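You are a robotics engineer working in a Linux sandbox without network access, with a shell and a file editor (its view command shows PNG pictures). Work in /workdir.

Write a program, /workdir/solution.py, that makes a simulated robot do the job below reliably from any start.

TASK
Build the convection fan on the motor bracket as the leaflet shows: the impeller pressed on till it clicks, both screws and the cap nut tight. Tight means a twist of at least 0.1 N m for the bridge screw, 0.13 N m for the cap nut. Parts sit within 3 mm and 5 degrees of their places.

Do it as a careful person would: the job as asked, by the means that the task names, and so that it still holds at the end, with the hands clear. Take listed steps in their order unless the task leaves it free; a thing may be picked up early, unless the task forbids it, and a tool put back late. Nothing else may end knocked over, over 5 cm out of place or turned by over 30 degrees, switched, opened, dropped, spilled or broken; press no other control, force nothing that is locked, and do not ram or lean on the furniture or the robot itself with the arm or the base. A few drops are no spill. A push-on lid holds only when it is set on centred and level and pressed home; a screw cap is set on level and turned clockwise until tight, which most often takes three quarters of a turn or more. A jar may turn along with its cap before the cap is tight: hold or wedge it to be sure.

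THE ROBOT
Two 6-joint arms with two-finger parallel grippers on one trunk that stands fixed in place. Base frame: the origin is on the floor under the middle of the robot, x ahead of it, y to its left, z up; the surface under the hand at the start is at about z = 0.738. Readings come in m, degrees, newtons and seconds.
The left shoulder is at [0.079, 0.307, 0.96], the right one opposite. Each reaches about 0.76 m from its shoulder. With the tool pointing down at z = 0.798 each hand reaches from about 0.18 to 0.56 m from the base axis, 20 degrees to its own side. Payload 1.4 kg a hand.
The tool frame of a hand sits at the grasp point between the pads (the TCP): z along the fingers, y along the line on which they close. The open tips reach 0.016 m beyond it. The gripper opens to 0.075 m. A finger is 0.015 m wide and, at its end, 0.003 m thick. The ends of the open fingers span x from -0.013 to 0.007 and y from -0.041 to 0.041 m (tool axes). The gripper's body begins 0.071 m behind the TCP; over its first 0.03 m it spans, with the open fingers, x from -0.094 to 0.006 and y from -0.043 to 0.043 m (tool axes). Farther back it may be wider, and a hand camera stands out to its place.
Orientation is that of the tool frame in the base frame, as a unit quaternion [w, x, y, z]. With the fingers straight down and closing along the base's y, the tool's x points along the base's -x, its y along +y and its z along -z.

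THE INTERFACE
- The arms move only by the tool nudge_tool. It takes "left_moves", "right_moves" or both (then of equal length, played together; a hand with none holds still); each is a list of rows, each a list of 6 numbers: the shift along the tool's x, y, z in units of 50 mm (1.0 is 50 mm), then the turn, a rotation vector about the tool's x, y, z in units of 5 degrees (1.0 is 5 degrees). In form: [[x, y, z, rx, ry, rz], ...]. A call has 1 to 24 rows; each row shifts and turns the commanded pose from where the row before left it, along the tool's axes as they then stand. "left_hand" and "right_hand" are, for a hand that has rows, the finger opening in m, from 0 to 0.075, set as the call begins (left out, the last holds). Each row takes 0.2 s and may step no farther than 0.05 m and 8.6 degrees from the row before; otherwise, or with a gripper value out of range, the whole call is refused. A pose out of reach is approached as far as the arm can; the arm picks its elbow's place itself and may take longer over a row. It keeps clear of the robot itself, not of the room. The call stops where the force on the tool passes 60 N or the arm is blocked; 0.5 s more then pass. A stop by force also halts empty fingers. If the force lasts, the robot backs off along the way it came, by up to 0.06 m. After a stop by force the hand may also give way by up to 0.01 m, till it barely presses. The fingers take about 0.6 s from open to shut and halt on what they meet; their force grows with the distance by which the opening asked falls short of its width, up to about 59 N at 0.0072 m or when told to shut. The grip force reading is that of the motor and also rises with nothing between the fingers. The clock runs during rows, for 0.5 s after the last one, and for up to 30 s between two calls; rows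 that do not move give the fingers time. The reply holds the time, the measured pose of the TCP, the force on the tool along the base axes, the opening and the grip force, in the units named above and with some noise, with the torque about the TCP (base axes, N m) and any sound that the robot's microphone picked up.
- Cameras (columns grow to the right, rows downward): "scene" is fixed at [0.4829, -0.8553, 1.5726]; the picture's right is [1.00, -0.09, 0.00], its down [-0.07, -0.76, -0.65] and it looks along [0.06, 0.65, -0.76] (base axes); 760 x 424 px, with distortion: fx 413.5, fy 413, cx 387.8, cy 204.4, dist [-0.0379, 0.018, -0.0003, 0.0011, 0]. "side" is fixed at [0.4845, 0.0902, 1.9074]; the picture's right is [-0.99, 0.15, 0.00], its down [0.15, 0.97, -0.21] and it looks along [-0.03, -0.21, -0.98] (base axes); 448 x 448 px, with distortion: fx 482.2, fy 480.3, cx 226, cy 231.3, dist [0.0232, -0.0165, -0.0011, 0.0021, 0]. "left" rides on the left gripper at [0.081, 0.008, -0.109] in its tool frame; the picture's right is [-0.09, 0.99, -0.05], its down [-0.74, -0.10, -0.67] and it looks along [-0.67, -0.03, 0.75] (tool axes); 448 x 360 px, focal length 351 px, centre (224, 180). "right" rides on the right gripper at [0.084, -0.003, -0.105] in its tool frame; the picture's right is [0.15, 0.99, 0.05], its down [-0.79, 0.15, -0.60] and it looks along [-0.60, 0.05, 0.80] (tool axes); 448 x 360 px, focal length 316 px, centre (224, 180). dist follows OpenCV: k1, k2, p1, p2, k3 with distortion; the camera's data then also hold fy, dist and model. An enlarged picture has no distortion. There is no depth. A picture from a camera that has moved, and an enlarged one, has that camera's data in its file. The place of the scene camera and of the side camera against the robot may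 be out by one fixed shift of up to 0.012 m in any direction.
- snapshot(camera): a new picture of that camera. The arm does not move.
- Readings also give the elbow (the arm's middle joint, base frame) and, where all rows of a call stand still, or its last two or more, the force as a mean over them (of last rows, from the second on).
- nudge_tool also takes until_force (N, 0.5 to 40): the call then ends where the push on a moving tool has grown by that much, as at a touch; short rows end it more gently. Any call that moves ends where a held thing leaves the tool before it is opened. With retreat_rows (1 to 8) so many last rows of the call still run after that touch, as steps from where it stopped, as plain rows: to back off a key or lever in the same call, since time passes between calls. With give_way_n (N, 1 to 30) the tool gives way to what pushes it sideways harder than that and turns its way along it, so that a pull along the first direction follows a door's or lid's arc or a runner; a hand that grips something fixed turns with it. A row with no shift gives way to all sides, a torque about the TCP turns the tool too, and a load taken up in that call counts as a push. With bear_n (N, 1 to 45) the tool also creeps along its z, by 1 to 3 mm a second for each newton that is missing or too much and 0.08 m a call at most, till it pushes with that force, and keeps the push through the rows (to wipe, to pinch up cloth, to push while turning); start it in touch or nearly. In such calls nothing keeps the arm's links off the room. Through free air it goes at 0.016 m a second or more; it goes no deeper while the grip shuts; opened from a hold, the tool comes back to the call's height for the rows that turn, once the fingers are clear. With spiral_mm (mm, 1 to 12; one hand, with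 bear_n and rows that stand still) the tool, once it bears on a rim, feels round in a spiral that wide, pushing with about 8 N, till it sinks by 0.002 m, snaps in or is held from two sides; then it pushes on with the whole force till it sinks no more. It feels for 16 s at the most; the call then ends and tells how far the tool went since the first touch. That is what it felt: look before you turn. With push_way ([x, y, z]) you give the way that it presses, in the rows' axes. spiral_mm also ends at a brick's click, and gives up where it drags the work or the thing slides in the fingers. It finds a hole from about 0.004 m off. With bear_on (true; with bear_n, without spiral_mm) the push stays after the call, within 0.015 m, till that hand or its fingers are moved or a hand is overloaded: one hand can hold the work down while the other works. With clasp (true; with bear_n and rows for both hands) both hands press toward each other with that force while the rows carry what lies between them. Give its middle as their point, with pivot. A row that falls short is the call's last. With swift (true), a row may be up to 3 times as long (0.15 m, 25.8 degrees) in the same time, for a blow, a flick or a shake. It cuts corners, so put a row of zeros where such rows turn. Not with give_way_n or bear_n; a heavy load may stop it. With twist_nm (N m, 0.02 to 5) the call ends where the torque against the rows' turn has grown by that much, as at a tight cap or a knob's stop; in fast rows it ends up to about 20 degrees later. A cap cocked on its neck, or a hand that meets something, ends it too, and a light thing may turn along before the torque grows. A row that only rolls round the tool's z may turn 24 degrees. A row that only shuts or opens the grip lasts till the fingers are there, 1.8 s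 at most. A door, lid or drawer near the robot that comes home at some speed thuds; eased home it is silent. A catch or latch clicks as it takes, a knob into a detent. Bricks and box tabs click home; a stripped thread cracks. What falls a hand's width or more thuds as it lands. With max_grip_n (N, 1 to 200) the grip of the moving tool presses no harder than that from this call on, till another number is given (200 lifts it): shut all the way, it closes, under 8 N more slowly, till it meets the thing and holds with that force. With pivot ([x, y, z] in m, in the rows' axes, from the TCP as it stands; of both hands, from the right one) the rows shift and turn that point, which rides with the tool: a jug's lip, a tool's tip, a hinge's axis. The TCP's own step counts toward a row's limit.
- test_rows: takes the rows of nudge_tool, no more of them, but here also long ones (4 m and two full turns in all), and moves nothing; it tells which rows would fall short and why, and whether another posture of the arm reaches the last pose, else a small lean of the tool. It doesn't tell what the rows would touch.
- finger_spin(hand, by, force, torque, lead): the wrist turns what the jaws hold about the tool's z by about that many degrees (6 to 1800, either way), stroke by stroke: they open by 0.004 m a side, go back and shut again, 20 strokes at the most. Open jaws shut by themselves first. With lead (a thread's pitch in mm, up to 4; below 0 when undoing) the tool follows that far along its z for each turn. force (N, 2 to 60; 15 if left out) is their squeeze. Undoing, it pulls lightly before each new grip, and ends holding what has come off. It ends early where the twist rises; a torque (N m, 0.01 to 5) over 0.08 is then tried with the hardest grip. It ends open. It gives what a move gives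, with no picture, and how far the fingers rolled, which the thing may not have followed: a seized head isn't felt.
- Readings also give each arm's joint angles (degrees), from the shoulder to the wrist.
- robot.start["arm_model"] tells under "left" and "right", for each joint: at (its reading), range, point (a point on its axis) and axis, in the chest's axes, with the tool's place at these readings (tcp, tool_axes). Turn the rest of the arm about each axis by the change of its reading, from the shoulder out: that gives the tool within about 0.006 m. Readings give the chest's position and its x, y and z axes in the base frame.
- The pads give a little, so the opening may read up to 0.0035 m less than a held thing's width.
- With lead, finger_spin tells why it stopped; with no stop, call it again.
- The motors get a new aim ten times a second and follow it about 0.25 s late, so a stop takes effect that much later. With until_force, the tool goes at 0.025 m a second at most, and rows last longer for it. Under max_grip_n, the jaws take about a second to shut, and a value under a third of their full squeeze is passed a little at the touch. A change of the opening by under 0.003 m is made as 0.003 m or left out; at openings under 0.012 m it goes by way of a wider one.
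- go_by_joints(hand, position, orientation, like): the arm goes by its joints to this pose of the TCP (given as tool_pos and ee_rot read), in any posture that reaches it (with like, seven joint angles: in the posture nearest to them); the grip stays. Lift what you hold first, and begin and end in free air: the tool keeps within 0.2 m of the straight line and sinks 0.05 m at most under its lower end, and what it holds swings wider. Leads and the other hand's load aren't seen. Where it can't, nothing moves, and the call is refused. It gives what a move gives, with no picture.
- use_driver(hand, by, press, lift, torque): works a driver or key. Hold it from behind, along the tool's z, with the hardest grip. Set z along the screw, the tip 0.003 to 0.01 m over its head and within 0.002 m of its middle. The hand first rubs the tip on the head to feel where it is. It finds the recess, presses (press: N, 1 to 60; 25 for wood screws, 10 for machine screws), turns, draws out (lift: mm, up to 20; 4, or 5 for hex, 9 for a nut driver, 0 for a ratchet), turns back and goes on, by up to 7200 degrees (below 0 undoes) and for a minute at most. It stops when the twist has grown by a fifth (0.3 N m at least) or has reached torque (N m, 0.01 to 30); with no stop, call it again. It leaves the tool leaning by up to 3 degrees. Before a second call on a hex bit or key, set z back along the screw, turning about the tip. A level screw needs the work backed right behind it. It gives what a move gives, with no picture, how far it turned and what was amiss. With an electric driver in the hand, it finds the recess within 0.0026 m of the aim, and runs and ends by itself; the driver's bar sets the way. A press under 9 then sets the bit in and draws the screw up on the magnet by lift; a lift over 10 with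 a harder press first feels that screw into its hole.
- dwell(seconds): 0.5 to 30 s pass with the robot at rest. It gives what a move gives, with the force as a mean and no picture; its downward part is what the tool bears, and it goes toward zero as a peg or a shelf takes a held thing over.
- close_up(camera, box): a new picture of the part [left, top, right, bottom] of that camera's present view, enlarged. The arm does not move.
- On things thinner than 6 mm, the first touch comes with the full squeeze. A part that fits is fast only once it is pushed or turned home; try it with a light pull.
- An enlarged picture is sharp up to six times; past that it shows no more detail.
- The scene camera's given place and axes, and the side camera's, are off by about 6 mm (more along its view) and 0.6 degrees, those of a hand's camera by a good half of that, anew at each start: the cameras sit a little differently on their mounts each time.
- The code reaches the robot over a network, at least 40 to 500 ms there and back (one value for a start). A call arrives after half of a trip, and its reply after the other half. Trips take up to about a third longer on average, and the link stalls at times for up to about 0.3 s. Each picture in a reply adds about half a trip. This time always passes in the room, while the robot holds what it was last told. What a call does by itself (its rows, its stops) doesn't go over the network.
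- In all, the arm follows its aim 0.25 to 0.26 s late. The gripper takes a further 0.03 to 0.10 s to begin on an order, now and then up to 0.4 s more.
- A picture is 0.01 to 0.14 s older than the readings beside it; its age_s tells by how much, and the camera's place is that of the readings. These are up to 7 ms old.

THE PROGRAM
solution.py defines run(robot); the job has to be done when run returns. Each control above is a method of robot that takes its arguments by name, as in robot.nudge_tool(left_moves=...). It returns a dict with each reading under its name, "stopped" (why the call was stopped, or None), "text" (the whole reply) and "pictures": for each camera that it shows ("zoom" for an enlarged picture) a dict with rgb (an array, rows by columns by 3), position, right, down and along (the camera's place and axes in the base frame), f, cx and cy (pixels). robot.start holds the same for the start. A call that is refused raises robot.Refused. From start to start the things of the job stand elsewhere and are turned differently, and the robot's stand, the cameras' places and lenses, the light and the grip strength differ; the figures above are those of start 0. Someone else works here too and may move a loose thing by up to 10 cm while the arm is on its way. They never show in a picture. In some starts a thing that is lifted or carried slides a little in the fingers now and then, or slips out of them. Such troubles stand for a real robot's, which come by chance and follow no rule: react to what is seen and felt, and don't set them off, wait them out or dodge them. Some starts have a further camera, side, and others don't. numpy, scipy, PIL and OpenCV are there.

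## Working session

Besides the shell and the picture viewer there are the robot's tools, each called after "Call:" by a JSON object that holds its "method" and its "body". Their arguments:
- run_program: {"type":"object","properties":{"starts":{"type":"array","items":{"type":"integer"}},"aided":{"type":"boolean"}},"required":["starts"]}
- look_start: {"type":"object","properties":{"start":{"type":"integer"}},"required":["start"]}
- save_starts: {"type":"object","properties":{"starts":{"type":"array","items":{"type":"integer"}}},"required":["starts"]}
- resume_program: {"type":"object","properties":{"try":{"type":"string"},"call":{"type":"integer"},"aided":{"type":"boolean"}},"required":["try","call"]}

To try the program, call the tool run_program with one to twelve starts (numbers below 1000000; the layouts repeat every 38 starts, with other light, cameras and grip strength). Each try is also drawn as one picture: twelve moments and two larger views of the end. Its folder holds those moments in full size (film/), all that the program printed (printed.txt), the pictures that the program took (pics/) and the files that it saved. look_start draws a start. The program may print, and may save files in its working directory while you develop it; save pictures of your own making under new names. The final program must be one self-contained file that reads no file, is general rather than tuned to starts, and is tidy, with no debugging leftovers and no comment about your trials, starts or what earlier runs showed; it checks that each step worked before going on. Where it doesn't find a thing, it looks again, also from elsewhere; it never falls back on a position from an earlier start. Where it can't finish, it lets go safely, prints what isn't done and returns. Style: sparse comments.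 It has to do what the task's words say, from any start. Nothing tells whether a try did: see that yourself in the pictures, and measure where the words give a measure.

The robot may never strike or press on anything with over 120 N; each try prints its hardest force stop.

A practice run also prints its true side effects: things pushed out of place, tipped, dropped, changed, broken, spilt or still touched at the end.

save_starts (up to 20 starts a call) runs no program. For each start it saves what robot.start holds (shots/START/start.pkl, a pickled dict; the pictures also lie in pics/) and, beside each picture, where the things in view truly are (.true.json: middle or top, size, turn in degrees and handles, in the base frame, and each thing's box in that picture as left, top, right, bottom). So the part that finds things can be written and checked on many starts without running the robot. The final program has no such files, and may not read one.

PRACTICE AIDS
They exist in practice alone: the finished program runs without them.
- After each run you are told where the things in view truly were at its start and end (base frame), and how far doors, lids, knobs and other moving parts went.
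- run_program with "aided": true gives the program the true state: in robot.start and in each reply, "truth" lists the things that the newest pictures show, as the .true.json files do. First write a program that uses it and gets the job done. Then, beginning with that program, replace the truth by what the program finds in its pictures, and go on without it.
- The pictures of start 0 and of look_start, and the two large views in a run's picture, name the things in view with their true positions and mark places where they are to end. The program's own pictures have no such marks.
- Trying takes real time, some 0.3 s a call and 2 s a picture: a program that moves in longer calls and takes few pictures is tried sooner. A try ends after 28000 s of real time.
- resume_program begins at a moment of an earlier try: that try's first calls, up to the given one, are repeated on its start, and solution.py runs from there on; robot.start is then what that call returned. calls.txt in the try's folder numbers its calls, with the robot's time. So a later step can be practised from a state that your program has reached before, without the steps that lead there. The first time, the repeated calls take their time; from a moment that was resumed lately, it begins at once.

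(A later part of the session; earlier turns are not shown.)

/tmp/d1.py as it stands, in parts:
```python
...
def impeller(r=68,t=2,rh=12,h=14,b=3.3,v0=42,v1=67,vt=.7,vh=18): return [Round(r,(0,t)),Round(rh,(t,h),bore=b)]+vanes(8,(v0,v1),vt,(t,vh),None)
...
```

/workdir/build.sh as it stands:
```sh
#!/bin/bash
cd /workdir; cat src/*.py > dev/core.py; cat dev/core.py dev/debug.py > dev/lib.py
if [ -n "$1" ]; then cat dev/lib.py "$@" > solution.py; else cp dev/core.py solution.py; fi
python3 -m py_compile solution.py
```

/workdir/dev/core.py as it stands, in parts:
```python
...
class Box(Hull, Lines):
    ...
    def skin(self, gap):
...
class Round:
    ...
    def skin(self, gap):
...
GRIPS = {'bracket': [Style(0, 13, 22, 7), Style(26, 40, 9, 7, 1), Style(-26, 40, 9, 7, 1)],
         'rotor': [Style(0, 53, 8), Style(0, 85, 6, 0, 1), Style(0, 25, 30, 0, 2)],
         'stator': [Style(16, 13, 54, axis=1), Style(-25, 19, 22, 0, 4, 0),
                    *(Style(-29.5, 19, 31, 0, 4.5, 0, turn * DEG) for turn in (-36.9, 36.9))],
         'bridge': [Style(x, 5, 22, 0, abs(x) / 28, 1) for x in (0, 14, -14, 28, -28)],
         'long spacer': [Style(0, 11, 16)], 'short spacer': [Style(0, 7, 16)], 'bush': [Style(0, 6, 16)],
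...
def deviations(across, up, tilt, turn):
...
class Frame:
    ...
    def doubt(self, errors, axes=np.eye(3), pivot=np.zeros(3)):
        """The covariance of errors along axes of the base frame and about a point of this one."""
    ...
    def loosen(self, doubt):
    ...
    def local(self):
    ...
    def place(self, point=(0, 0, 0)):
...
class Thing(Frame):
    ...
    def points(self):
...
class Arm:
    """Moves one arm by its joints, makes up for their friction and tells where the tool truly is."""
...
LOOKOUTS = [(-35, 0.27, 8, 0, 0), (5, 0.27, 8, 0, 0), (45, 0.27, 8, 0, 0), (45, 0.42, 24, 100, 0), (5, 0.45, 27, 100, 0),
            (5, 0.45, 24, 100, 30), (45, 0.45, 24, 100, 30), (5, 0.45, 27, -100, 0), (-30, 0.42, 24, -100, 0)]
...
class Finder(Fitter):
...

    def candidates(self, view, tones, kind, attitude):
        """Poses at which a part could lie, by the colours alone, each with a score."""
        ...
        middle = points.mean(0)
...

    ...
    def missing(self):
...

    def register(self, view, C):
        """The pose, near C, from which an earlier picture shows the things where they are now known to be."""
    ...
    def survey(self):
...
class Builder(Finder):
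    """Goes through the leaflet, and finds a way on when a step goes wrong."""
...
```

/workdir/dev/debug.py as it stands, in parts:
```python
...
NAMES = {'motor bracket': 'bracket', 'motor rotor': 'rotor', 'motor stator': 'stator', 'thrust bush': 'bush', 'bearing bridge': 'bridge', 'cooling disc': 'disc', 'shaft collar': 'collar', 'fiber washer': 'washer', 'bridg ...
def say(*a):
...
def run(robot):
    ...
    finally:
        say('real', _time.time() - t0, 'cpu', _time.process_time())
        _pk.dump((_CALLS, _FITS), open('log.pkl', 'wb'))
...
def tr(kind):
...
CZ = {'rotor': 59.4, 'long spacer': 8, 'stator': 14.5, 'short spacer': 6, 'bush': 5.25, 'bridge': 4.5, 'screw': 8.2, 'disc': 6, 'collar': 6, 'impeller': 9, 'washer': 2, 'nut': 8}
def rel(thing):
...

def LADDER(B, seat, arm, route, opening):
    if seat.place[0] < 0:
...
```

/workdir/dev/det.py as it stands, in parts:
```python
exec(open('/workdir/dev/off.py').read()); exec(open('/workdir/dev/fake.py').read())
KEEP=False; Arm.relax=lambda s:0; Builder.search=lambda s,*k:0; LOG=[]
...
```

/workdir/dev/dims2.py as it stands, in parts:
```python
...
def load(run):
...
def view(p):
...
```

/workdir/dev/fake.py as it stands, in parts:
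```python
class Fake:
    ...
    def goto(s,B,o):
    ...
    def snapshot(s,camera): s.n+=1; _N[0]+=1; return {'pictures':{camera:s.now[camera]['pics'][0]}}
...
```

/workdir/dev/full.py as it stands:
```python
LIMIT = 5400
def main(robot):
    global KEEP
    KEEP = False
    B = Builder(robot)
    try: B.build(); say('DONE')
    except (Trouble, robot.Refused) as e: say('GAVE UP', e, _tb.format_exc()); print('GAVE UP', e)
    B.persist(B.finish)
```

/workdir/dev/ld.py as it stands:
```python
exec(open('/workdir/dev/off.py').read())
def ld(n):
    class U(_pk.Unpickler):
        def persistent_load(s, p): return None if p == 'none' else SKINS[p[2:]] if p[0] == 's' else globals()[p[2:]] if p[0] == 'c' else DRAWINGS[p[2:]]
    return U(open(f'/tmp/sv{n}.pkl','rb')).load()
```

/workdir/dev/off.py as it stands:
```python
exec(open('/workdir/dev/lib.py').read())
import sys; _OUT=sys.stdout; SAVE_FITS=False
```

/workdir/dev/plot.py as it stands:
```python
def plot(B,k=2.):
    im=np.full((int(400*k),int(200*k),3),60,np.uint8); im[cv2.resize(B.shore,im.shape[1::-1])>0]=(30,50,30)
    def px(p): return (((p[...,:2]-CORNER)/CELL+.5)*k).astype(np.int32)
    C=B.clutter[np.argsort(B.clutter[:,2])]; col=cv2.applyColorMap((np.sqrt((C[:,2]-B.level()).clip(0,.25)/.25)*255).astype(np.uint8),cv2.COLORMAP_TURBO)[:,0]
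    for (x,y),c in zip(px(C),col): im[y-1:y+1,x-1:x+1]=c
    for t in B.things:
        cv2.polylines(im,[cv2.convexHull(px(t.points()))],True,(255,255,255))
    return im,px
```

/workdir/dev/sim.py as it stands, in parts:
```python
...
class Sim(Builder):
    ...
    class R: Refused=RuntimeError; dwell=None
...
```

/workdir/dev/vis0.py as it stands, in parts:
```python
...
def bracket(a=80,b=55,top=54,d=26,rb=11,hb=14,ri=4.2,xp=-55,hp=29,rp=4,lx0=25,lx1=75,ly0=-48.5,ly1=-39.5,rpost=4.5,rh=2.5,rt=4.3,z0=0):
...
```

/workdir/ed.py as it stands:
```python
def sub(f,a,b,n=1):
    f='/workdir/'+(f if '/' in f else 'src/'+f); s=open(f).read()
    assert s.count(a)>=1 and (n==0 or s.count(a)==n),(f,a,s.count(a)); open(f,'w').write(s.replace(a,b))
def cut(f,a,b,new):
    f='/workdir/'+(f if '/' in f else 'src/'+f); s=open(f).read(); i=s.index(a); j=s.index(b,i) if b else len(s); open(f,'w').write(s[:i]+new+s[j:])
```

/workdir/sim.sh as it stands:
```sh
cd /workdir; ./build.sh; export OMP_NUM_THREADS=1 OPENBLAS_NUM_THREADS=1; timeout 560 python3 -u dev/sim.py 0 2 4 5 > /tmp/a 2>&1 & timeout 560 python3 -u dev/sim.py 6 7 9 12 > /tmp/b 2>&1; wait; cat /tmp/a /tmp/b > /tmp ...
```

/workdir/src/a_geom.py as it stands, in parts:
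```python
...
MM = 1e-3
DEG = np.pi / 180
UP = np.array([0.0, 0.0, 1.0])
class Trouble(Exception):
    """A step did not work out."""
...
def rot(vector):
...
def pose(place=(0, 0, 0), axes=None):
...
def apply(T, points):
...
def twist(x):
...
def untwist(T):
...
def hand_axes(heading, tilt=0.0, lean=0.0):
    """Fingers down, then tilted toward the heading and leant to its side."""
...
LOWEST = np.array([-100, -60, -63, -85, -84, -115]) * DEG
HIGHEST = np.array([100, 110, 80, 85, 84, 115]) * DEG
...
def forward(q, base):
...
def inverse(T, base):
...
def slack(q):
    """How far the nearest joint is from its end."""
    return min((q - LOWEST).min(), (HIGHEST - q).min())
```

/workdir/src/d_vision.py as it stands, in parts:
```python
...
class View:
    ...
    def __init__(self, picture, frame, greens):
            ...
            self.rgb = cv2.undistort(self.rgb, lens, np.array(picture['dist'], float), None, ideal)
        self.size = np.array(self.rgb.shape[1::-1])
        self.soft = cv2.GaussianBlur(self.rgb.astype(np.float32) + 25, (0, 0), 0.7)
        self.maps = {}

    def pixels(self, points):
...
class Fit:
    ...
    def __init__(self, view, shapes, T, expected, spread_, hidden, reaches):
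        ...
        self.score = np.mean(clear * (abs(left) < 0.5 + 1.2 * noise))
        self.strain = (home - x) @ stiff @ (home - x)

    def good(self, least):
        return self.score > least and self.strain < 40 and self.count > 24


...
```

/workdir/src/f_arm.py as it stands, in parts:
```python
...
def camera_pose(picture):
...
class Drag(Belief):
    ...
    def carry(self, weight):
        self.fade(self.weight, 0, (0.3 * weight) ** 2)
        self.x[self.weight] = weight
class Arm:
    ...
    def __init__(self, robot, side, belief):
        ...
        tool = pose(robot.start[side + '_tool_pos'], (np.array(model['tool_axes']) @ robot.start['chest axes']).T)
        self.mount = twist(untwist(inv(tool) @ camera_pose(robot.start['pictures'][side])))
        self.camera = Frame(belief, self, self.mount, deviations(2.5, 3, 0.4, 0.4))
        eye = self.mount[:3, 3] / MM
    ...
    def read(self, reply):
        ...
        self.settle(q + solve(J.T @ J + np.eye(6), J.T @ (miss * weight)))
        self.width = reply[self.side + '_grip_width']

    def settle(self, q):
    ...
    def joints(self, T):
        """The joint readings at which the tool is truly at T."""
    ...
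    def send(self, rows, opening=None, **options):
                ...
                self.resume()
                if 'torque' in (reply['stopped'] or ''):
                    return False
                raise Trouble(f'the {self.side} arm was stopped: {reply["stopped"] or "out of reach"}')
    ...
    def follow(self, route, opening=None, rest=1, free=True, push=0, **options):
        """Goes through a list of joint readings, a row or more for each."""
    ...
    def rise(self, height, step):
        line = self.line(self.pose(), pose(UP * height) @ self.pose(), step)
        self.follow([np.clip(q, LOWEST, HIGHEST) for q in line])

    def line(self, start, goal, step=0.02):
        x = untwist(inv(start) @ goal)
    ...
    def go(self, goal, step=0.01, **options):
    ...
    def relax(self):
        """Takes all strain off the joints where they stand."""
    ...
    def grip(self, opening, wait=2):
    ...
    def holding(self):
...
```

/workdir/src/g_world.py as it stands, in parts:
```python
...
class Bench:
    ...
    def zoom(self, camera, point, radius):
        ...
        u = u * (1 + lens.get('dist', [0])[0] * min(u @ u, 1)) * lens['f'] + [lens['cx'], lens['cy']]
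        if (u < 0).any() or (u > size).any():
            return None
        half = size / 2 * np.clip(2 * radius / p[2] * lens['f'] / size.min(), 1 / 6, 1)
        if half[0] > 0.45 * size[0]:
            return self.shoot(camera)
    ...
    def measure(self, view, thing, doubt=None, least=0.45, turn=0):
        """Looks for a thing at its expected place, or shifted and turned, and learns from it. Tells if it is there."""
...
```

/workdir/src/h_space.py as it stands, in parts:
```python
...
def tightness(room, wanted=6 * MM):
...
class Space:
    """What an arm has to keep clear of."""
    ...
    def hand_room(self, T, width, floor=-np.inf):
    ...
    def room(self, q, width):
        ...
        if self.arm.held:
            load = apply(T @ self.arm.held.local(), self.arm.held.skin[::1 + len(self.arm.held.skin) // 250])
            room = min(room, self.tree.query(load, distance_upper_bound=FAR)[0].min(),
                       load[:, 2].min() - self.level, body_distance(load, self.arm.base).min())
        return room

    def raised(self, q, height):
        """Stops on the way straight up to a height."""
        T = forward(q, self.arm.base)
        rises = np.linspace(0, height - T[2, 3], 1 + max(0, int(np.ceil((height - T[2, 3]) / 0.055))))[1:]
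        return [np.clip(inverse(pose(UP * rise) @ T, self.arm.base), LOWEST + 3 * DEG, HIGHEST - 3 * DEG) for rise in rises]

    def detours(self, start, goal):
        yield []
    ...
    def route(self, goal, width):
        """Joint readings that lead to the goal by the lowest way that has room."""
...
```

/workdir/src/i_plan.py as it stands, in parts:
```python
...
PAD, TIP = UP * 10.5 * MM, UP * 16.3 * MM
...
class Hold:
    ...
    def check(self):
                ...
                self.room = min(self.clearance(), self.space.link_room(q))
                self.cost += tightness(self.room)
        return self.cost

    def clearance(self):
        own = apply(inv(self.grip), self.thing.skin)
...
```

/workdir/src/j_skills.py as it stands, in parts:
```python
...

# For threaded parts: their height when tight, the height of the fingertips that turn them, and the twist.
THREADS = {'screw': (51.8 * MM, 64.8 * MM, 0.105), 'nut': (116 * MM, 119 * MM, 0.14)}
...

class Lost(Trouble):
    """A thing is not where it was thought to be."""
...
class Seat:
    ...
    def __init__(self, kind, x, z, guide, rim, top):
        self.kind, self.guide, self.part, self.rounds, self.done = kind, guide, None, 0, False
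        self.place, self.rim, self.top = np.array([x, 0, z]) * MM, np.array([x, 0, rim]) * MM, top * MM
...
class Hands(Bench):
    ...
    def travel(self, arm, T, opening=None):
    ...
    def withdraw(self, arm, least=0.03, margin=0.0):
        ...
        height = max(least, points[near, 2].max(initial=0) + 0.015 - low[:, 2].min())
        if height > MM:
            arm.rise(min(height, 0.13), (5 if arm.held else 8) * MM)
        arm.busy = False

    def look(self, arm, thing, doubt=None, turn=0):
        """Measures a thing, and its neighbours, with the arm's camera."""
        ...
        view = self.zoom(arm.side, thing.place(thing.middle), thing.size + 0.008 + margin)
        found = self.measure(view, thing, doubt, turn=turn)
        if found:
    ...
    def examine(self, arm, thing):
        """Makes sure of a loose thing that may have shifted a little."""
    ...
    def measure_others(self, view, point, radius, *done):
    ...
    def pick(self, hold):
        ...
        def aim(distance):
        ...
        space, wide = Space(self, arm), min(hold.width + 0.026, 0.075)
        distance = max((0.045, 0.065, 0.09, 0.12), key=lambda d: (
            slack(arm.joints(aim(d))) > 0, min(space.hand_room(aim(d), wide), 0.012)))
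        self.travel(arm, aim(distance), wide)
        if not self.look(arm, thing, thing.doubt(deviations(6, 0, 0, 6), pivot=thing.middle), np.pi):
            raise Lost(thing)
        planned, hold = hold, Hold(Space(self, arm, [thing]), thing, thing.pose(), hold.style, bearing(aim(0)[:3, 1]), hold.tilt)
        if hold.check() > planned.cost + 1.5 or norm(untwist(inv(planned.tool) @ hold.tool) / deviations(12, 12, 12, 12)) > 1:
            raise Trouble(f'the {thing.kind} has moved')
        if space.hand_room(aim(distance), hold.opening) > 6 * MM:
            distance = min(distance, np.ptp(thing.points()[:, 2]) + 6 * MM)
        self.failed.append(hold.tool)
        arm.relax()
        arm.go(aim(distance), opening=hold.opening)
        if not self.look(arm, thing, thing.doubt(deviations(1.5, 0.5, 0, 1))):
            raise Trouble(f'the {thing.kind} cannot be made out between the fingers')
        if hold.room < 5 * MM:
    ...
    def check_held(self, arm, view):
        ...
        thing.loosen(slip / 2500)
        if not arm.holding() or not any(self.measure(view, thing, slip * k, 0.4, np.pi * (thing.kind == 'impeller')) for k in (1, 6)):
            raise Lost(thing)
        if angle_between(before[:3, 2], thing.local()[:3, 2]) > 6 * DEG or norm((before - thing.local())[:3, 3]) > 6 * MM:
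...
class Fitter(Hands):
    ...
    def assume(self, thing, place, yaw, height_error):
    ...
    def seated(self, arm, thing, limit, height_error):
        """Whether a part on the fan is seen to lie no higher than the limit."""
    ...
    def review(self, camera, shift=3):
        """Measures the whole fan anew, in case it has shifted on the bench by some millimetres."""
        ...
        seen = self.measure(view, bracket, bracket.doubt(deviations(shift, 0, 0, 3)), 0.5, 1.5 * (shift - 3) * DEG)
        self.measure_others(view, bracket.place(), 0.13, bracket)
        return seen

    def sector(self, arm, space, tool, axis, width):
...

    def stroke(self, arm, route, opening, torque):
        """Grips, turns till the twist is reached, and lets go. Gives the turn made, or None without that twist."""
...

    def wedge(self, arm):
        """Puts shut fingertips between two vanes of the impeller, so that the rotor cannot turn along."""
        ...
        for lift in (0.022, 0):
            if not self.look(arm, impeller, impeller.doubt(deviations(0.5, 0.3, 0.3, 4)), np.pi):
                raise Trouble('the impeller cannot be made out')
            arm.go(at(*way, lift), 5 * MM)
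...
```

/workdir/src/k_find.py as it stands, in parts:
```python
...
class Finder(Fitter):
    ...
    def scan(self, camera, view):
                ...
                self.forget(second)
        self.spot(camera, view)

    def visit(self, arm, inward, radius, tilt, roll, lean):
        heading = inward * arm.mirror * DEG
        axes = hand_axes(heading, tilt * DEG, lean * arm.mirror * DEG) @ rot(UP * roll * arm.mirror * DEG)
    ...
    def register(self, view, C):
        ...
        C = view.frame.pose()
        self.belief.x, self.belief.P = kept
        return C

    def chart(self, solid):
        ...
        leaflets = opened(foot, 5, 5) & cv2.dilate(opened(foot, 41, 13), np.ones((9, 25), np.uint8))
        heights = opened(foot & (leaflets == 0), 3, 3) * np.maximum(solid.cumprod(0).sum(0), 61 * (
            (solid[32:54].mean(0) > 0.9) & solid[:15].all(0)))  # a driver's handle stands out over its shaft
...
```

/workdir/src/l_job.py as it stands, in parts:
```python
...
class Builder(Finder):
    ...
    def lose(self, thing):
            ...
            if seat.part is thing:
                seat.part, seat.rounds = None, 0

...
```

```bash
cd /workdir; cp -r src /tmp/src037; cat > /tmp/e.py <<'E'
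exec(open('/workdir/ed.py').read())
sub('a_geom.py','''    return min((q - LOWEST).min(), (HIGHEST - q).min())
''','''    return min((q - LOWEST).min(), (HIGHEST - q).min())


def lifted(q, height):
    """The joints with the tool that much higher, and tilted as little as the arm's reach allows."""
    T, axis = forward(q, np.zeros(3)), rot(UP * q[0])[:, 1]
    for tilt in sorted(np.arange(-30, 51, 1.5) * DEG, key=abs):
        higher = inverse(pose(T[:3, 3] + UP * height, rot(-axis * tilt) @ T[:3, :3]), np.zeros(3))
        if slack(higher) > min(slack(q), 2 * DEG) - 1e-6:
            return higher
    return q - np.eye(6)[1] * height / norm(T[:2, 3])
''')
cut('h_space.py','''        T = forward(q, self.arm.base)
        rises''','''    def detours''','''        rise = height - forward(q, self.arm.base)[2, 3]
        return [lifted(q, part) for part in np.linspace(0, rise, 1 + max(0, int(np.ceil(rise / 0.055))))[1:]]

''')
sub('h_space.py','''    def raised(self''','''    def sight(self, T, point):
        """Whether the hand's camera sees a point with the tool at T."""
        camera = T @ self.arm.mount
        seen = apply(inv(camera), point)
        ray = np.linspace(point, camera[:3, 3], 60)[int(0.9 / norm(seen)):]
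        return (abs(seen[:2]) + 3 * MM < seen[2] * self.arm.field).all() and (
            self.tree.query(ray, distance_upper_bound=3 * MM)[0] > 1).all()

    def raised(self''')
sub('h_space.py','''self.arm.held.skin[::1 + len(self.arm.held.skin) // 250])
''','''self.arm.held.skin[::1 + len(self.arm.held.skin) // 250])
            load[:, 2] -= self.arm.held.weight * MM
''')
sub('f_arm.py','''        self.mount = twist(untwist(inv(tool) @ camera_pose(robot.start['pictures'][side])))
''','''        lens = robot.start['pictures'][side]
        self.mount, self.field = twist(untwist(inv(tool) @ camera_pose(lens))), np.array([lens['cx'], lens['cy']]) / lens['f']
''')
cut('f_arm.py','''        line = self.line(self.pose(), pose(UP * height)''','''    def line(''','''        route = [self.q]
        line = self.line(self.pose(), pose(UP * height) @ self.pose(), step)
        for q in line:
            route.append(q if slack(q) > 0 else lifted(route[-1], height / len(line)))
        self.follow(route[1:])

''')
sub('f_arm.py',"(0.3 * weight) ** 2","(0.45 * weight) ** 2")
sub('f_arm.py','''                if 'torque' in (reply['stopped'] or ''):
''','''                if 'torque' in (reply['stopped'] or '') or 'left the tool' in (reply['stopped'] or '') and not self.held:
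''')
sub('f_arm.py','''        self.width = reply[self.side + '_grip_width']
''','''        self.width, self.torque = reply[self.side + '_grip_width'], reply[self.side + '_wrist_torque'][2]
''')
sub('i_plan.py','''                self.cost += tightness(self.room)
''','''                self.cost += tightness(self.room)
            if self.cost < np.inf and not self.in_sight(0.025):
                self.cost += 1.5
''')
sub('i_plan.py','''    def clearance(self):''','''    def in_sight(self, distance):
        middle = apply(self.tool @ inv(self.grip), self.thing.middle)
        return self.thing.size > 0.025 or self.space.sight(pose(self.back * distance) @ self.tool, middle)

    def clearance(self):''')
sub('d_vision.py','''        self.strain = (home - x) @ stiff @ (home - x)
''','''        self.strain, self.moved = (home - x) @ stiff @ (home - x), norm((T - expected) @ [*points.mean(0), 1])
''')
sub('d_vision.py','''        return self.score > least and self.strain < 40 and self.count > 24
''','''        ample = self.count > 70 or self.count > 24 and (self.share > 0.45 or self.moved < 2.5 * MM)
        return self.score > least and self.strain < 40 and ample
''')
sub('k_find.py','''        self.spot(camera, view)

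    def visit''','''        self.spot(camera, view)
        view.maps.clear()

    def visit''')
sub('k_find.py','''        self.belief.x, self.belief.P = kept
''','''        self.belief.x, self.belief.P = kept
        view.maps.clear()
''')
sub('g_world.py','''        if (u < 0).any() or (u > size).any():
            return None
        half = size / 2 * np.clip(2 * radius / p[2] * lens['f'] / size.min(), 1 / 6, 1)
''','''        span = radius / max(p[2], 1e-3) * lens['f']
        if p[2] < 0.03 or (abs(u - size / 2) > size / 2 + 0.7 * span).any():
            return None
        half = size / 2 * np.clip(2 * span / size.min(), 1 / 6, 1)
''')
f='j_skills.py'
cut(f,'''# For threaded parts''','''class Lost''','''# For threaded parts: their height when tight, and the height of the fingertips that turn them.
THREADS = {'screw': (51.8 * MM, 64.6 * MM), 'nut': (116 * MM, 119 * MM)}
TURN = 2 * np.pi


''')
cut(f,'''        if height > MM:
            arm.rise''','''        arm.busy = False''','''        goal = arm.pose()[2, 3] + min(height, 0.13)
        for tolerance in (MM, 7 * MM, 7 * MM):
            if goal - arm.pose()[2, 3] > tolerance:
                arm.rise(goal - arm.pose()[2, 3], (5 if arm.held else 8) * MM)
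''')
sub(f,"found = self.measure(view, thing, doubt, turn=turn)","found = self.measure(view, thing, doubt, 0.33 if thing.kind == 'screw' else 0.45, turn)")
cut(f,'''        distance = max((0.045''','''        planned, hold =''','''        distance = max((0.045, 0.065, 0.09, 0.12), key=lambda d: (
            slack(arm.joints(aim(d))) > 0, min(space.hand_room(aim(d), wide), 0.012) + 6 * MM * hold.in_sight(d)))
        hidden = not hold.in_sight(distance)
        if hidden:
            self.examine(None, thing)
        self.travel(arm, aim(distance), wide)
        seen = self.look(arm, thing, thing.doubt(deviations(6, 0, 0, 6), pivot=thing.middle), np.pi)
        if not (seen or hidden):
            self.failed.append(hold.tool)
            raise Lost(thing)
''')
sub(f,'''        if not self.look(arm, thing, thing.doubt(deviations(1.5, 0.5, 0, 1))):
''','''        if not self.look(arm, thing, thing.doubt(deviations(1.5 if seen else 3, 0.5, 0, 1))) and hold.in_sight(distance):
''')
sub(f,'''        if not arm.holding() or not any(self.measure(view, thing, slip * k, 0.4, np.pi * (thing.kind == 'impeller')) for k in (1, 6)):
''','''        least, turn = 0.33 if thing.kind in ('screw', 'bracket') else 0.4, np.pi * (thing.kind == 'impeller')
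        if not arm.holding() or not any(self.measure(view, thing, slip * k, least, turn) for k in (1, 6)):
''')
sub(f,'''        self.measure_others(view, bracket.place(), 0.13, bracket)
''','''        for impeller in [thing for thing in self.things if thing.kind == 'impeller' and thing.parent is bracket and not seen]:
            bracket.loosen(bracket.doubt(deviations(shift / 2, 0, 0, 1)))  # the impeller hides the rest
            seen = self.measure(view, impeller, impeller.doubt(deviations(0.3, 0.5, 0.3, 4)), 0.5, np.pi)
        self.measure_others(view, bracket.place(), 0.13, bracket)
''')
cut(f,'''    def stroke(self''','''    def wedge''','''    def regrip(self, arm, route, opening):
        """Opens the fingers and turns back. Gives the twist that the joints' friction shows in the reading."""
        arm.grip(opening, 1)
        arm.follow([q for q in route[:0:-1] if q[5] < arm.q[5]] + route[:1], rest=0, free=False)
        return -arm.torque

    def stroke(self, arm, seat, route, **stop):
        """Grips and turns along the route. Tells whether it got to the end."""
        start = arm.q[5]
        ended = arm.follow([arm.q] + route, 0, 0, False, **stop)
        seat.turned += arm.q[5] - start
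        say('stroke', ended, round((arm.q[5] - start) / DEG), round(seat.turned / TURN, 2), apply(inv(self.mounted['bracket'].pose()) @ arm.pose(), TIP) / MM, round(arm.width / MM, 1), arm.torque, rel(seat.part), tr('rotor')[:1] and tr('rotor')[0][1], tr('bracket'))
        if arm.width < (GRIPS[seat.kind][0].width - 5) * MM:
            raise Trouble('the fingers find nothing to turn')
        return ended

    def drive_screw(self, arm, seat, route, opening):
        """Turns until the twist is ample, or has lasted so long that the fingers must be slipping."""
        idle, strained, lift, last = [0.04] * 4, 0, 0, max(6.8 * TURN, seat.turned + 1.5 * TURN)
        for count in range(80):
            if count % 4 == 0:
                arm.relax()
            idle.append(self.regrip(arm, route(lift), opening))
            before = seat.turned
            if self.stroke(arm, seat, route(lift)):
                torque = arm.torque - np.mean(idle)
                if torque > 0.17 and strained and seat.turned > 4.5 * TURN or torque > 0.3:
                    return True
                strained = max(strained + (seat.turned - before) * np.sign(torque - 0.055), 0) * (seat.turned > 4 * TURN)
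                lift -= 0.5 * (apply(inv(self.mounted['bracket'].pose()) @ arm.pose(), TIP)[2] - THREADS['screw'][1])
                lift = np.clip(lift, -2 * MM, 2 * MM)
            if strained > TURN or seat.turned > last:
                break
        return strained > 0.4 * TURN

    def drive_nut(self, arm, seat, route, opening):
        """Turns until the twist stops the hand, and then tries in small steps whether the nut stands an ample twist."""
        last, idle, firm = max(8 * TURN, seat.turned + 1.5 * TURN), [0.04] * 4, 0
        for count in range(50):
            if count % 4 == 0:
                arm.relax()
            idle.append(self.regrip(arm, route(0), opening))
            if not self.stroke(arm, seat, route(0), twist_nm=0.14):
                stops = route(0)
                stops = stops[max(len(stops) // 2 - 3, 0):][:7]
                self.regrip(arm, stops, opening)
                self.stroke(arm, seat, stops[:1])
                torques = []
                for q in [q for pair in zip(stops, stops[1:]) for q in np.linspace(*pair, 3)[1:]]:
                    arm.follow([q], free=False)
                    torques.append(arm.torque - np.mean(idle))
                    say('prove', torques[-1], rel(seat.part), tr('rotor')[:1] and tr('rotor')[0][1], tr('impeller'))
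                    if torques[-1] > 0.21:
                        return True
                firm += np.mean(torques[-4:]) > 0.12
            if firm > 1 or seat.turned > last:
                break
        return firm > 0

    def tighten(self, seat, arms):
        """Turns a screw or the nut tight with the fingers, stroke by stroke."""
        thing, bracket, (tight, level) = seat.part, self.mounted['bracket'], THREADS[seat.kind]
        opening = (GRIPS[thing.kind][0].width + 9) * MM

        def at(turn, lift=0.0):
            return pose(bracket.place([seat.place[0], 0, level + lift]), hand_axes(turn)) @ pose(-TIP)
        turns, arm = max(((self.sector(arm, Space(self, arm, (thing,)), at(0), thing.place(), opening), arm)
                          for arm in arms), key=lambda pair: len(pair[0]) - 2 * pair[1].parked)
        if len(turns) < 4:
            raise Trouble(f'there is no room to turn the {thing.kind}')
        say('TIGHTEN', arm.side, turns[0] / DEG, turns[-1] / DEG)
        middle = turns[len(turns) // 2]
        self.travel(arm, at(middle, 0.027), opening)
        self.review(arm.side)
        if not self.look(arm, thing, thing.doubt(deviations(0.3, 3, 1, 0))) and seat.rounds:
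            self.seated(None, thing, np.inf, 3)
            self.travel(arm, at(middle, 0.027), opening)
        seat.rounds += 1
        arm.go(at(middle), 4 * MM)
        drive = self.drive_nut if seat.kind == 'nut' else self.drive_screw
        felt = drive(arm, seat, lambda lift: [arm.joints(at(turn, lift)) for turn in turns], opening)
        arm.grip(opening, 1)
        arm.rise(0.027, 5 * MM)
        self.assume(thing, [seat.place[0], 0, tight], 0, 1.5)
        down = self.seated(arm, thing, tight + 2.5 * MM, 4)
        say('tight', down, felt, thing.local()[:3, 3] / MM, rel(thing))
        if not (down and felt or seat.rounds > 1 and (down or felt)):
            raise Trouble(f'the {thing.kind} is not tight yet')
        if not felt:
            print(f'The {thing.kind} is down, but the fingers slip on it before the full twist is felt.')

''')
sub(f,"self.kind, self.guide, self.part, self.rounds, self.done = kind, guide, None, 0, False","self.kind, self.guide, self.part, self.done, self.rounds, self.turned = kind, guide, None, False, 0, 0.0")
sub('l_job.py',"seat.part, seat.rounds = None, 0","seat.part, seat.rounds, seat.turned = None, 0, 0.0")
sub(f,'''            if not self.look(arm, impeller, impeller.doubt(deviations(0.5, 0.3, 0.3, 4)), np.pi):
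''','''            if not any(self.look(arm, impeller, impeller.doubt(deviations(off, off, 0.3, 4)), np.pi) for off in (0.5, 3)):
''')
cut('dev/debug.py','def LADDER','_scan =','''def audit(B, robot):
    for cam in B.fixed:
        T = robot.snapshot(camera=cam).get('truth', [])
        b = next((t for t in T if t['name'] == 'motor bracket'), None)
        if b: say('AUDIT', '; '.join(f"{NAMES[t['name']][:7]} {','.join('%.0f' % v for v in rot(-UP * b['yaw'] * DEG) @ (np.array(t['centre']) - b['centre']) / MM + [-16 * ('stator' in t['name']), 0, 29 - CZ[NAMES[t['name']]]])} t{t['tilt']}" for t in T if t['name'] in NAMES and t is not b)); break
''')
sub('dev/debug.py',"'cpu', _time.process_time())","'cpu', _time.process_time(), 'MB', __import__('resource').getrusage(0).ru_maxrss // 1024)")
E
python3 /tmp/e.py; echo "    audit(B, robot)" >> dev/full.py; sed -i 's/LIMIT = 5400/LIMIT = 6600/' dev/full.py; ./build.sh dev/full.py; export OMP_NUM_THREADS=1; /usr/bin/env time -v python3 dev/det.py 0 2>&1 | grep -E "end|Maximum|Error|line"; cat dev/fake.py | head -30
```

```text
class Fake:
    Refused=RuntimeError
    def __init__(s,n):
        s.start,s.O=_pk.load(open(f'/workdir/runs/035_start{n}/survey.pkl','rb')); s.now={}; s.n=0
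        for o in s.O:
            for p in o['pics']: p['rgb']=cv2.imdecode(p['rgb'],1)
            if o['cam'] not in('left','right'): s.now[o['cam']]=o
        s.stops=[o for o in s.O if o['cam'] in('left','right')]
        s.truth=list({(t['name'],tuple(np.round(t['centre'],2))):t for o in s.O for t in o['truth'] if t['name'] in NAMES}.values())
        s.start['truth']=s.truth
    def goto(s,B,o):
        s.now[o['cam']]=o; k=o['cam']=='right'; B.arms[k].read(o['replies'][k]); return B.arms[k]
    def snapshot(s,camera): s.n+=1; _N[0]+=1; return {'pictures':{camera:s.now[camera]['pics'][0]}}
    def close_up(s,camera,box):
        s.n+=1; _N[0]+=1; P=s.now[camera]['pics']; p=P[0]; h,w=p['rgb'].shape[:2]; k=w/(box[2]-box[0])
        q=dict(P[-1]); q.pop('dist',None); q.update(f=p['f']*k,cx=(p['cx']-box[0])*k,cy=(p['cy']-box[1])*k); im=np.zeros((h,w,3),np.uint8)
        for t in P:
            r=q['f']/t['f']; M=np.array([[r,0,q['cx']-.5-r*(t['cx']-.5)],[0,r,q['cy']-.5-r*(t['cy']-.5)]])
            m=cv2.warpAffine(np.ones(t['rgb'].shape[:2],np.uint8),M,(w,h),flags=cv2.INTER_NEAREST)>0
            if m.any():
                src=cv2.GaussianBlur(t['rgb'],(0,0),.55*np.sqrt(1/r**2-1)) if r<.97 else t['rgb']
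                im[m]=cv2.warpAffine(src,M,(w,h),flags=cv2.INTER_CUBIC,borderMode=cv2.BORDER_REPLICATE)[m]
        q['rgb']=im; return {'pictures':{'zoom':q}}
```

```bash
cd /workdir; cat > /tmp/m.py <<'E'
exec(open('/workdir/dev/off.py').read()); exec(open('/workdir/dev/fake.py').read())
import resource
mb=lambda:resource.getrusage(0).ru_maxrss//1024
KEEP=False; Arm.relax=lambda s:0
def say(*a): pass
print('import',mb()); R=Fake(0); print('fake',mb()); B=Builder(R)
B.park=lambda a:0; B.visit=lambda a,*st:R.goto(B,R.stops[12*(a.side=='right')+[0,1,2,3,4,7,8,10,11][LOOKOUTS.index(st)]])
for A in B.arms: A.read(R.O[0]['replies'][A.side=='right'])
for name in ('chart','register','scan','candidates'):
    def wrapf(f,name=name):
        def g(*a):
            b=mb(); r=f(*a)
            if mb()>b+8: print(name,b,mb())
            return r
        return g
    setattr(B,name,wrapf(getattr(B,name)))
B.survey(); print(mb(),B.missing())
E
OMP_NUM_THREADS=1 python3 /tmp/m.py; (timeout 500 bash sim.sh; tail -20 /tmp/sim.txt | cut -c1-200) 2>&1 | tail -24
```

```text
import 92
fake 184
candidates 250 277
scan 198 277
register 292 317
chart 317 369
369 Counter()

moves 0 rows 0
===== 12
   2 site 7.13 [inf, inf] [0.4  0.17] 69.0 left True
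   6    pick bracket [ 0.49 -0.07] right tilt 24.0 room 10.0 cost 0.32
   6    down [0.4  0.17]
   8 site 5.11 [np.float64(5.113514929840967), inf] [0.4  0.17] -111.0 left False
  10 prepare impeller [np.float64(0.0016056639686463491), np.float64(0.0016056639686463491)]
  11 FAIL     try: B.build()
         ~~~~~~~^^
  File "<string>", line 2400, in build
  File "<string>", line 2385, in persist
  File "<string>", line 2294, in prepare
  File "<string>", line 1289, in some_holds
  File "<string>", line 1188, in check
  File "<string>", line 1194, in in_sight
  File "<string>", line 1069, in sight
AttributeError: 'Arm' object has no attribute 'field'. Did you mean: 'held'?

moves 1 rows 71
```

```bash
cd /workdir; cat > /tmp/e.py <<'E'
exec(open('/workdir/ed.py').read())
sub('d_vision.py','''        self.size = np.array(self.rgb.shape[1::-1])
        self.soft = cv2.GaussianBlur(self.rgb.astype(np.float32) + 25, (0, 0), 0.7)
        self.maps = {}
''','''        self.size, self.maps = np.array(self.rgb.shape[1::-1]), {}

    @property
    def soft(self):
        if 'soft' not in self.maps:
            self.maps['soft'] = cv2.GaussianBlur(self.rgb.astype(np.float32) + 25, (0, 0), 0.7)
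        return self.maps['soft']
''')
sub('k_find.py','solid.cumprod(0).sum(0)','solid.cumprod(0, np.uint8).sum(0, int)')
E
python3 /tmp/e.py; ./build.sh; OMP_NUM_THREADS=1 python3 /tmp/m.py; cat sim.sh; cat dev/sim.py | cut -c1-220
```

```text
import 92
fake 184
candidates 250 277
scan 194 279
chart 284 294
294 Counter()
cd /workdir; ./build.sh; export OMP_NUM_THREADS=1 OPENBLAS_NUM_THREADS=1; timeout 560 python3 -u dev/sim.py 0 2 4 5 > /tmp/a 2>&1 & timeout 560 python3 -u dev/sim.py 6 7 9 12 > /tmp/b 2>&1; wait; cat /tmp/a /tmp/b > /tmp/sim.txt; python3 mont.py 4 1 /tmp/p{0,2,4,5,6,7,9,12}.png
exec(open('/workdir/dev/ld.py').read()); exec(open('/workdir/dev/plot.py').read())
def CHECKPOINT(*a): pass
def follow(s,route,opening=None,*a,**k):
    s.q=route[-1]; s.load=s.loads(s.q)[0]; ROWS[0]+=len(route)
    if opening is not None: s.width=opening
    return True
ROWS=[0]; Arm.follow=follow; Arm.relax=lambda s:0
def say(*a): print(f'{_time.process_time()-T0:4.0f}',*[round(x,2) if isinstance(x,float) else x for x in a])
class Sim(Builder):
    def look(s,*a): return True
    def review(s,*a): pass
    def examine(s,*a): pass
    def pick(s,h):
        A,t=h.arm,h.thing; say('   pick',t.kind,t.place()[:2],A.side,'tilt',h.tilt/DEG,'room',h.room/MM,'cost',h.cost)
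        s.travel(A,pose(h.back*.045)@h.tool,h.opening); A.follow([A.joints(h.tool)],h.width); s.attach(h); s.frm=t.place(); s.withdraw(A)
    def set_down(s,A,T):
        t=A.held; say('   down',T[:2,3]); s.travel(A,pose(UP*.025)@T@inv(t.local())); A.go(T@inv(t.local())); t.fix(s.top,T); A.held=None; A.drag.carry(0); A.width+=.007; s.withdraw(A); MOVES.append((s.frm,t.points()))
    def mount(s,A,seat,goal,short):
        t=A.held; br=s.mounted['bracket']; say('   mount',t.kind,A.side,short,'tilt',angle_between((goal@inv(t.local()))[:3,2],-UP)/DEG) if short or t.kind=='screw' else 0
        s.travel(A,pose(UP*(seat.top+.015-seat.place[2]))@goal@inv(t.local())); A.go(pose(UP*short)@goal@inv(t.local())); t.fix(br,goal); A.held=None; A.drag.carry(0); A.width+=.007; s.withdraw(A); s.mounted[t.kind]=seat
    def tighten(s,seat,arms):
        br=s.mounted['bracket']; T=pose(br.place([seat.place[0],0,THREADS[seat.kind][1]]),hand_axes(0))@pose(-TIP); w=GRIPS[seat.kind][0][2]*MM+.009
        S=[s.sector(A,Space(s,A,[seat.part]),T,seat.part.place(),w) for A in arms]; say('   sector',[len(x) for x in S]); k=np.argmax([len(x) for x in S])
        s.travel(arms[k],pose(T[:3,3]+UP*.027,hand_axes(S[k][0])),w); seat.part.fix(br,br.pose()@pose([seat.place[0],0,THREADS[seat.kind][0]]))
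    def search(s,*k): return False
for n in map(int,sys.argv[1:]):
    B,_,TP,lev=ld(n); B.__class__=Sim; T0=_time.process_time(); MOVES=[]; ROWS[0]=0; print('=====',n)
    class R: Refused=RuntimeError; dwell=None
    B.robot=R; Sim.recover=lambda s,t:0
    for A in B.arms: A.parked=False
    for k in B.missing():
        T=max((T for kk,T in TP if kk==k),key=lambda T:min([norm(t.place()-T[:3,3]) for t in B.known(k)]+[9])); T[2,3]+=B.level()-lev; B.add(k,T,np.zeros(6)); B.clutter=B.clutter[norm((B.clutter-T[:3,3])[:,:2],axis=1)>.0
    im,px=plot(B)
    try: B.build()
    except Exception as e: say('FAIL',_tb.format_exc()[-400:])
    print('moves',len(MOVES),'rows',ROWS[0])
    for a,P in MOVES: cv2.polylines(im,[cv2.convexHull(px(P))],True,(0,255,255)); cv2.line(im,px(a),px(P.mean(0)),(0,160,160))
    cv2.imwrite(f'/tmp/p{n}.png',im[::-1][80:])
```

```bash
cd /workdir; sed -i 's/for A in B.arms: A.parked=False/for A in B.arms: A.parked=False; A.field=np.array([224,180])\/B.lenses[A.side]["f"]/' dev/sim.py; export OMP_NUM_THREADS=1; (timeout 200 python3 -u dev/sim.py 2 > /tmp/a 2>&1 &  timeout 200 python3 -u dev/sim.py 12 > /tmp/b 2>&1; wait); grep -hE "FAIL|TROUBLE|moves|Error|screw" /tmp/a /tmp/b | cut -c1-150; ./build.sh dev/full.py
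```

```text
  36 prepare screw [np.float64(2.5263556939752867), np.float64(2.5263556939752867)]
  64 PLAN screw 1.76
  64    pick screw [0.41 0.  ] right tilt -9.0 room 10.0 cost 0.27
  64    mount screw right 0.0 tilt 66.97
  65 PLAN screw inf
  66 halfway screw 1 5.07 inf
  66    pick screw [0.63 0.2 ] left tilt 32.0 room 3.97 cost 2.53
  67 PLAN screw 1.67
  67    pick screw [0.38 0.01] right tilt -9.0 room 10.0 cost 0.17
  67    mount screw right 0.0 tilt 66.99
moves 4 rows 1362
  23 prepare screw [np.float64(0.17224821013720512), np.float64(0.17224821013720512)]
  23 prepare screw [np.float64(1.1126928370205642), np.float64(0.5010196725977222)]
  50 PLAN screw inf
  53 halfway screw 3 1.85 inf
  53    pick screw [0.59 0.11] left tilt 24.0 room 6.35 cost 0.17
  53 PLAN screw 1.39
  53    pick screw [0.35 0.06] left tilt -18.0 room 10.0 cost 0.1
  53    mount screw left 0.0 tilt 57.99
  54 PLAN screw inf
  56 halfway screw 2 2.2 inf
  56    pick screw [ 0.63 -0.  ] left tilt 45.0 room 10.0 cost 0.5
  57 PLAN screw 1.36
  57    pick screw [0.38 0.03] right tilt -25.0 room 10.0 cost 0.64
  57    mount screw right 0.0 tilt 51.0
moves 5 rows 1669
```

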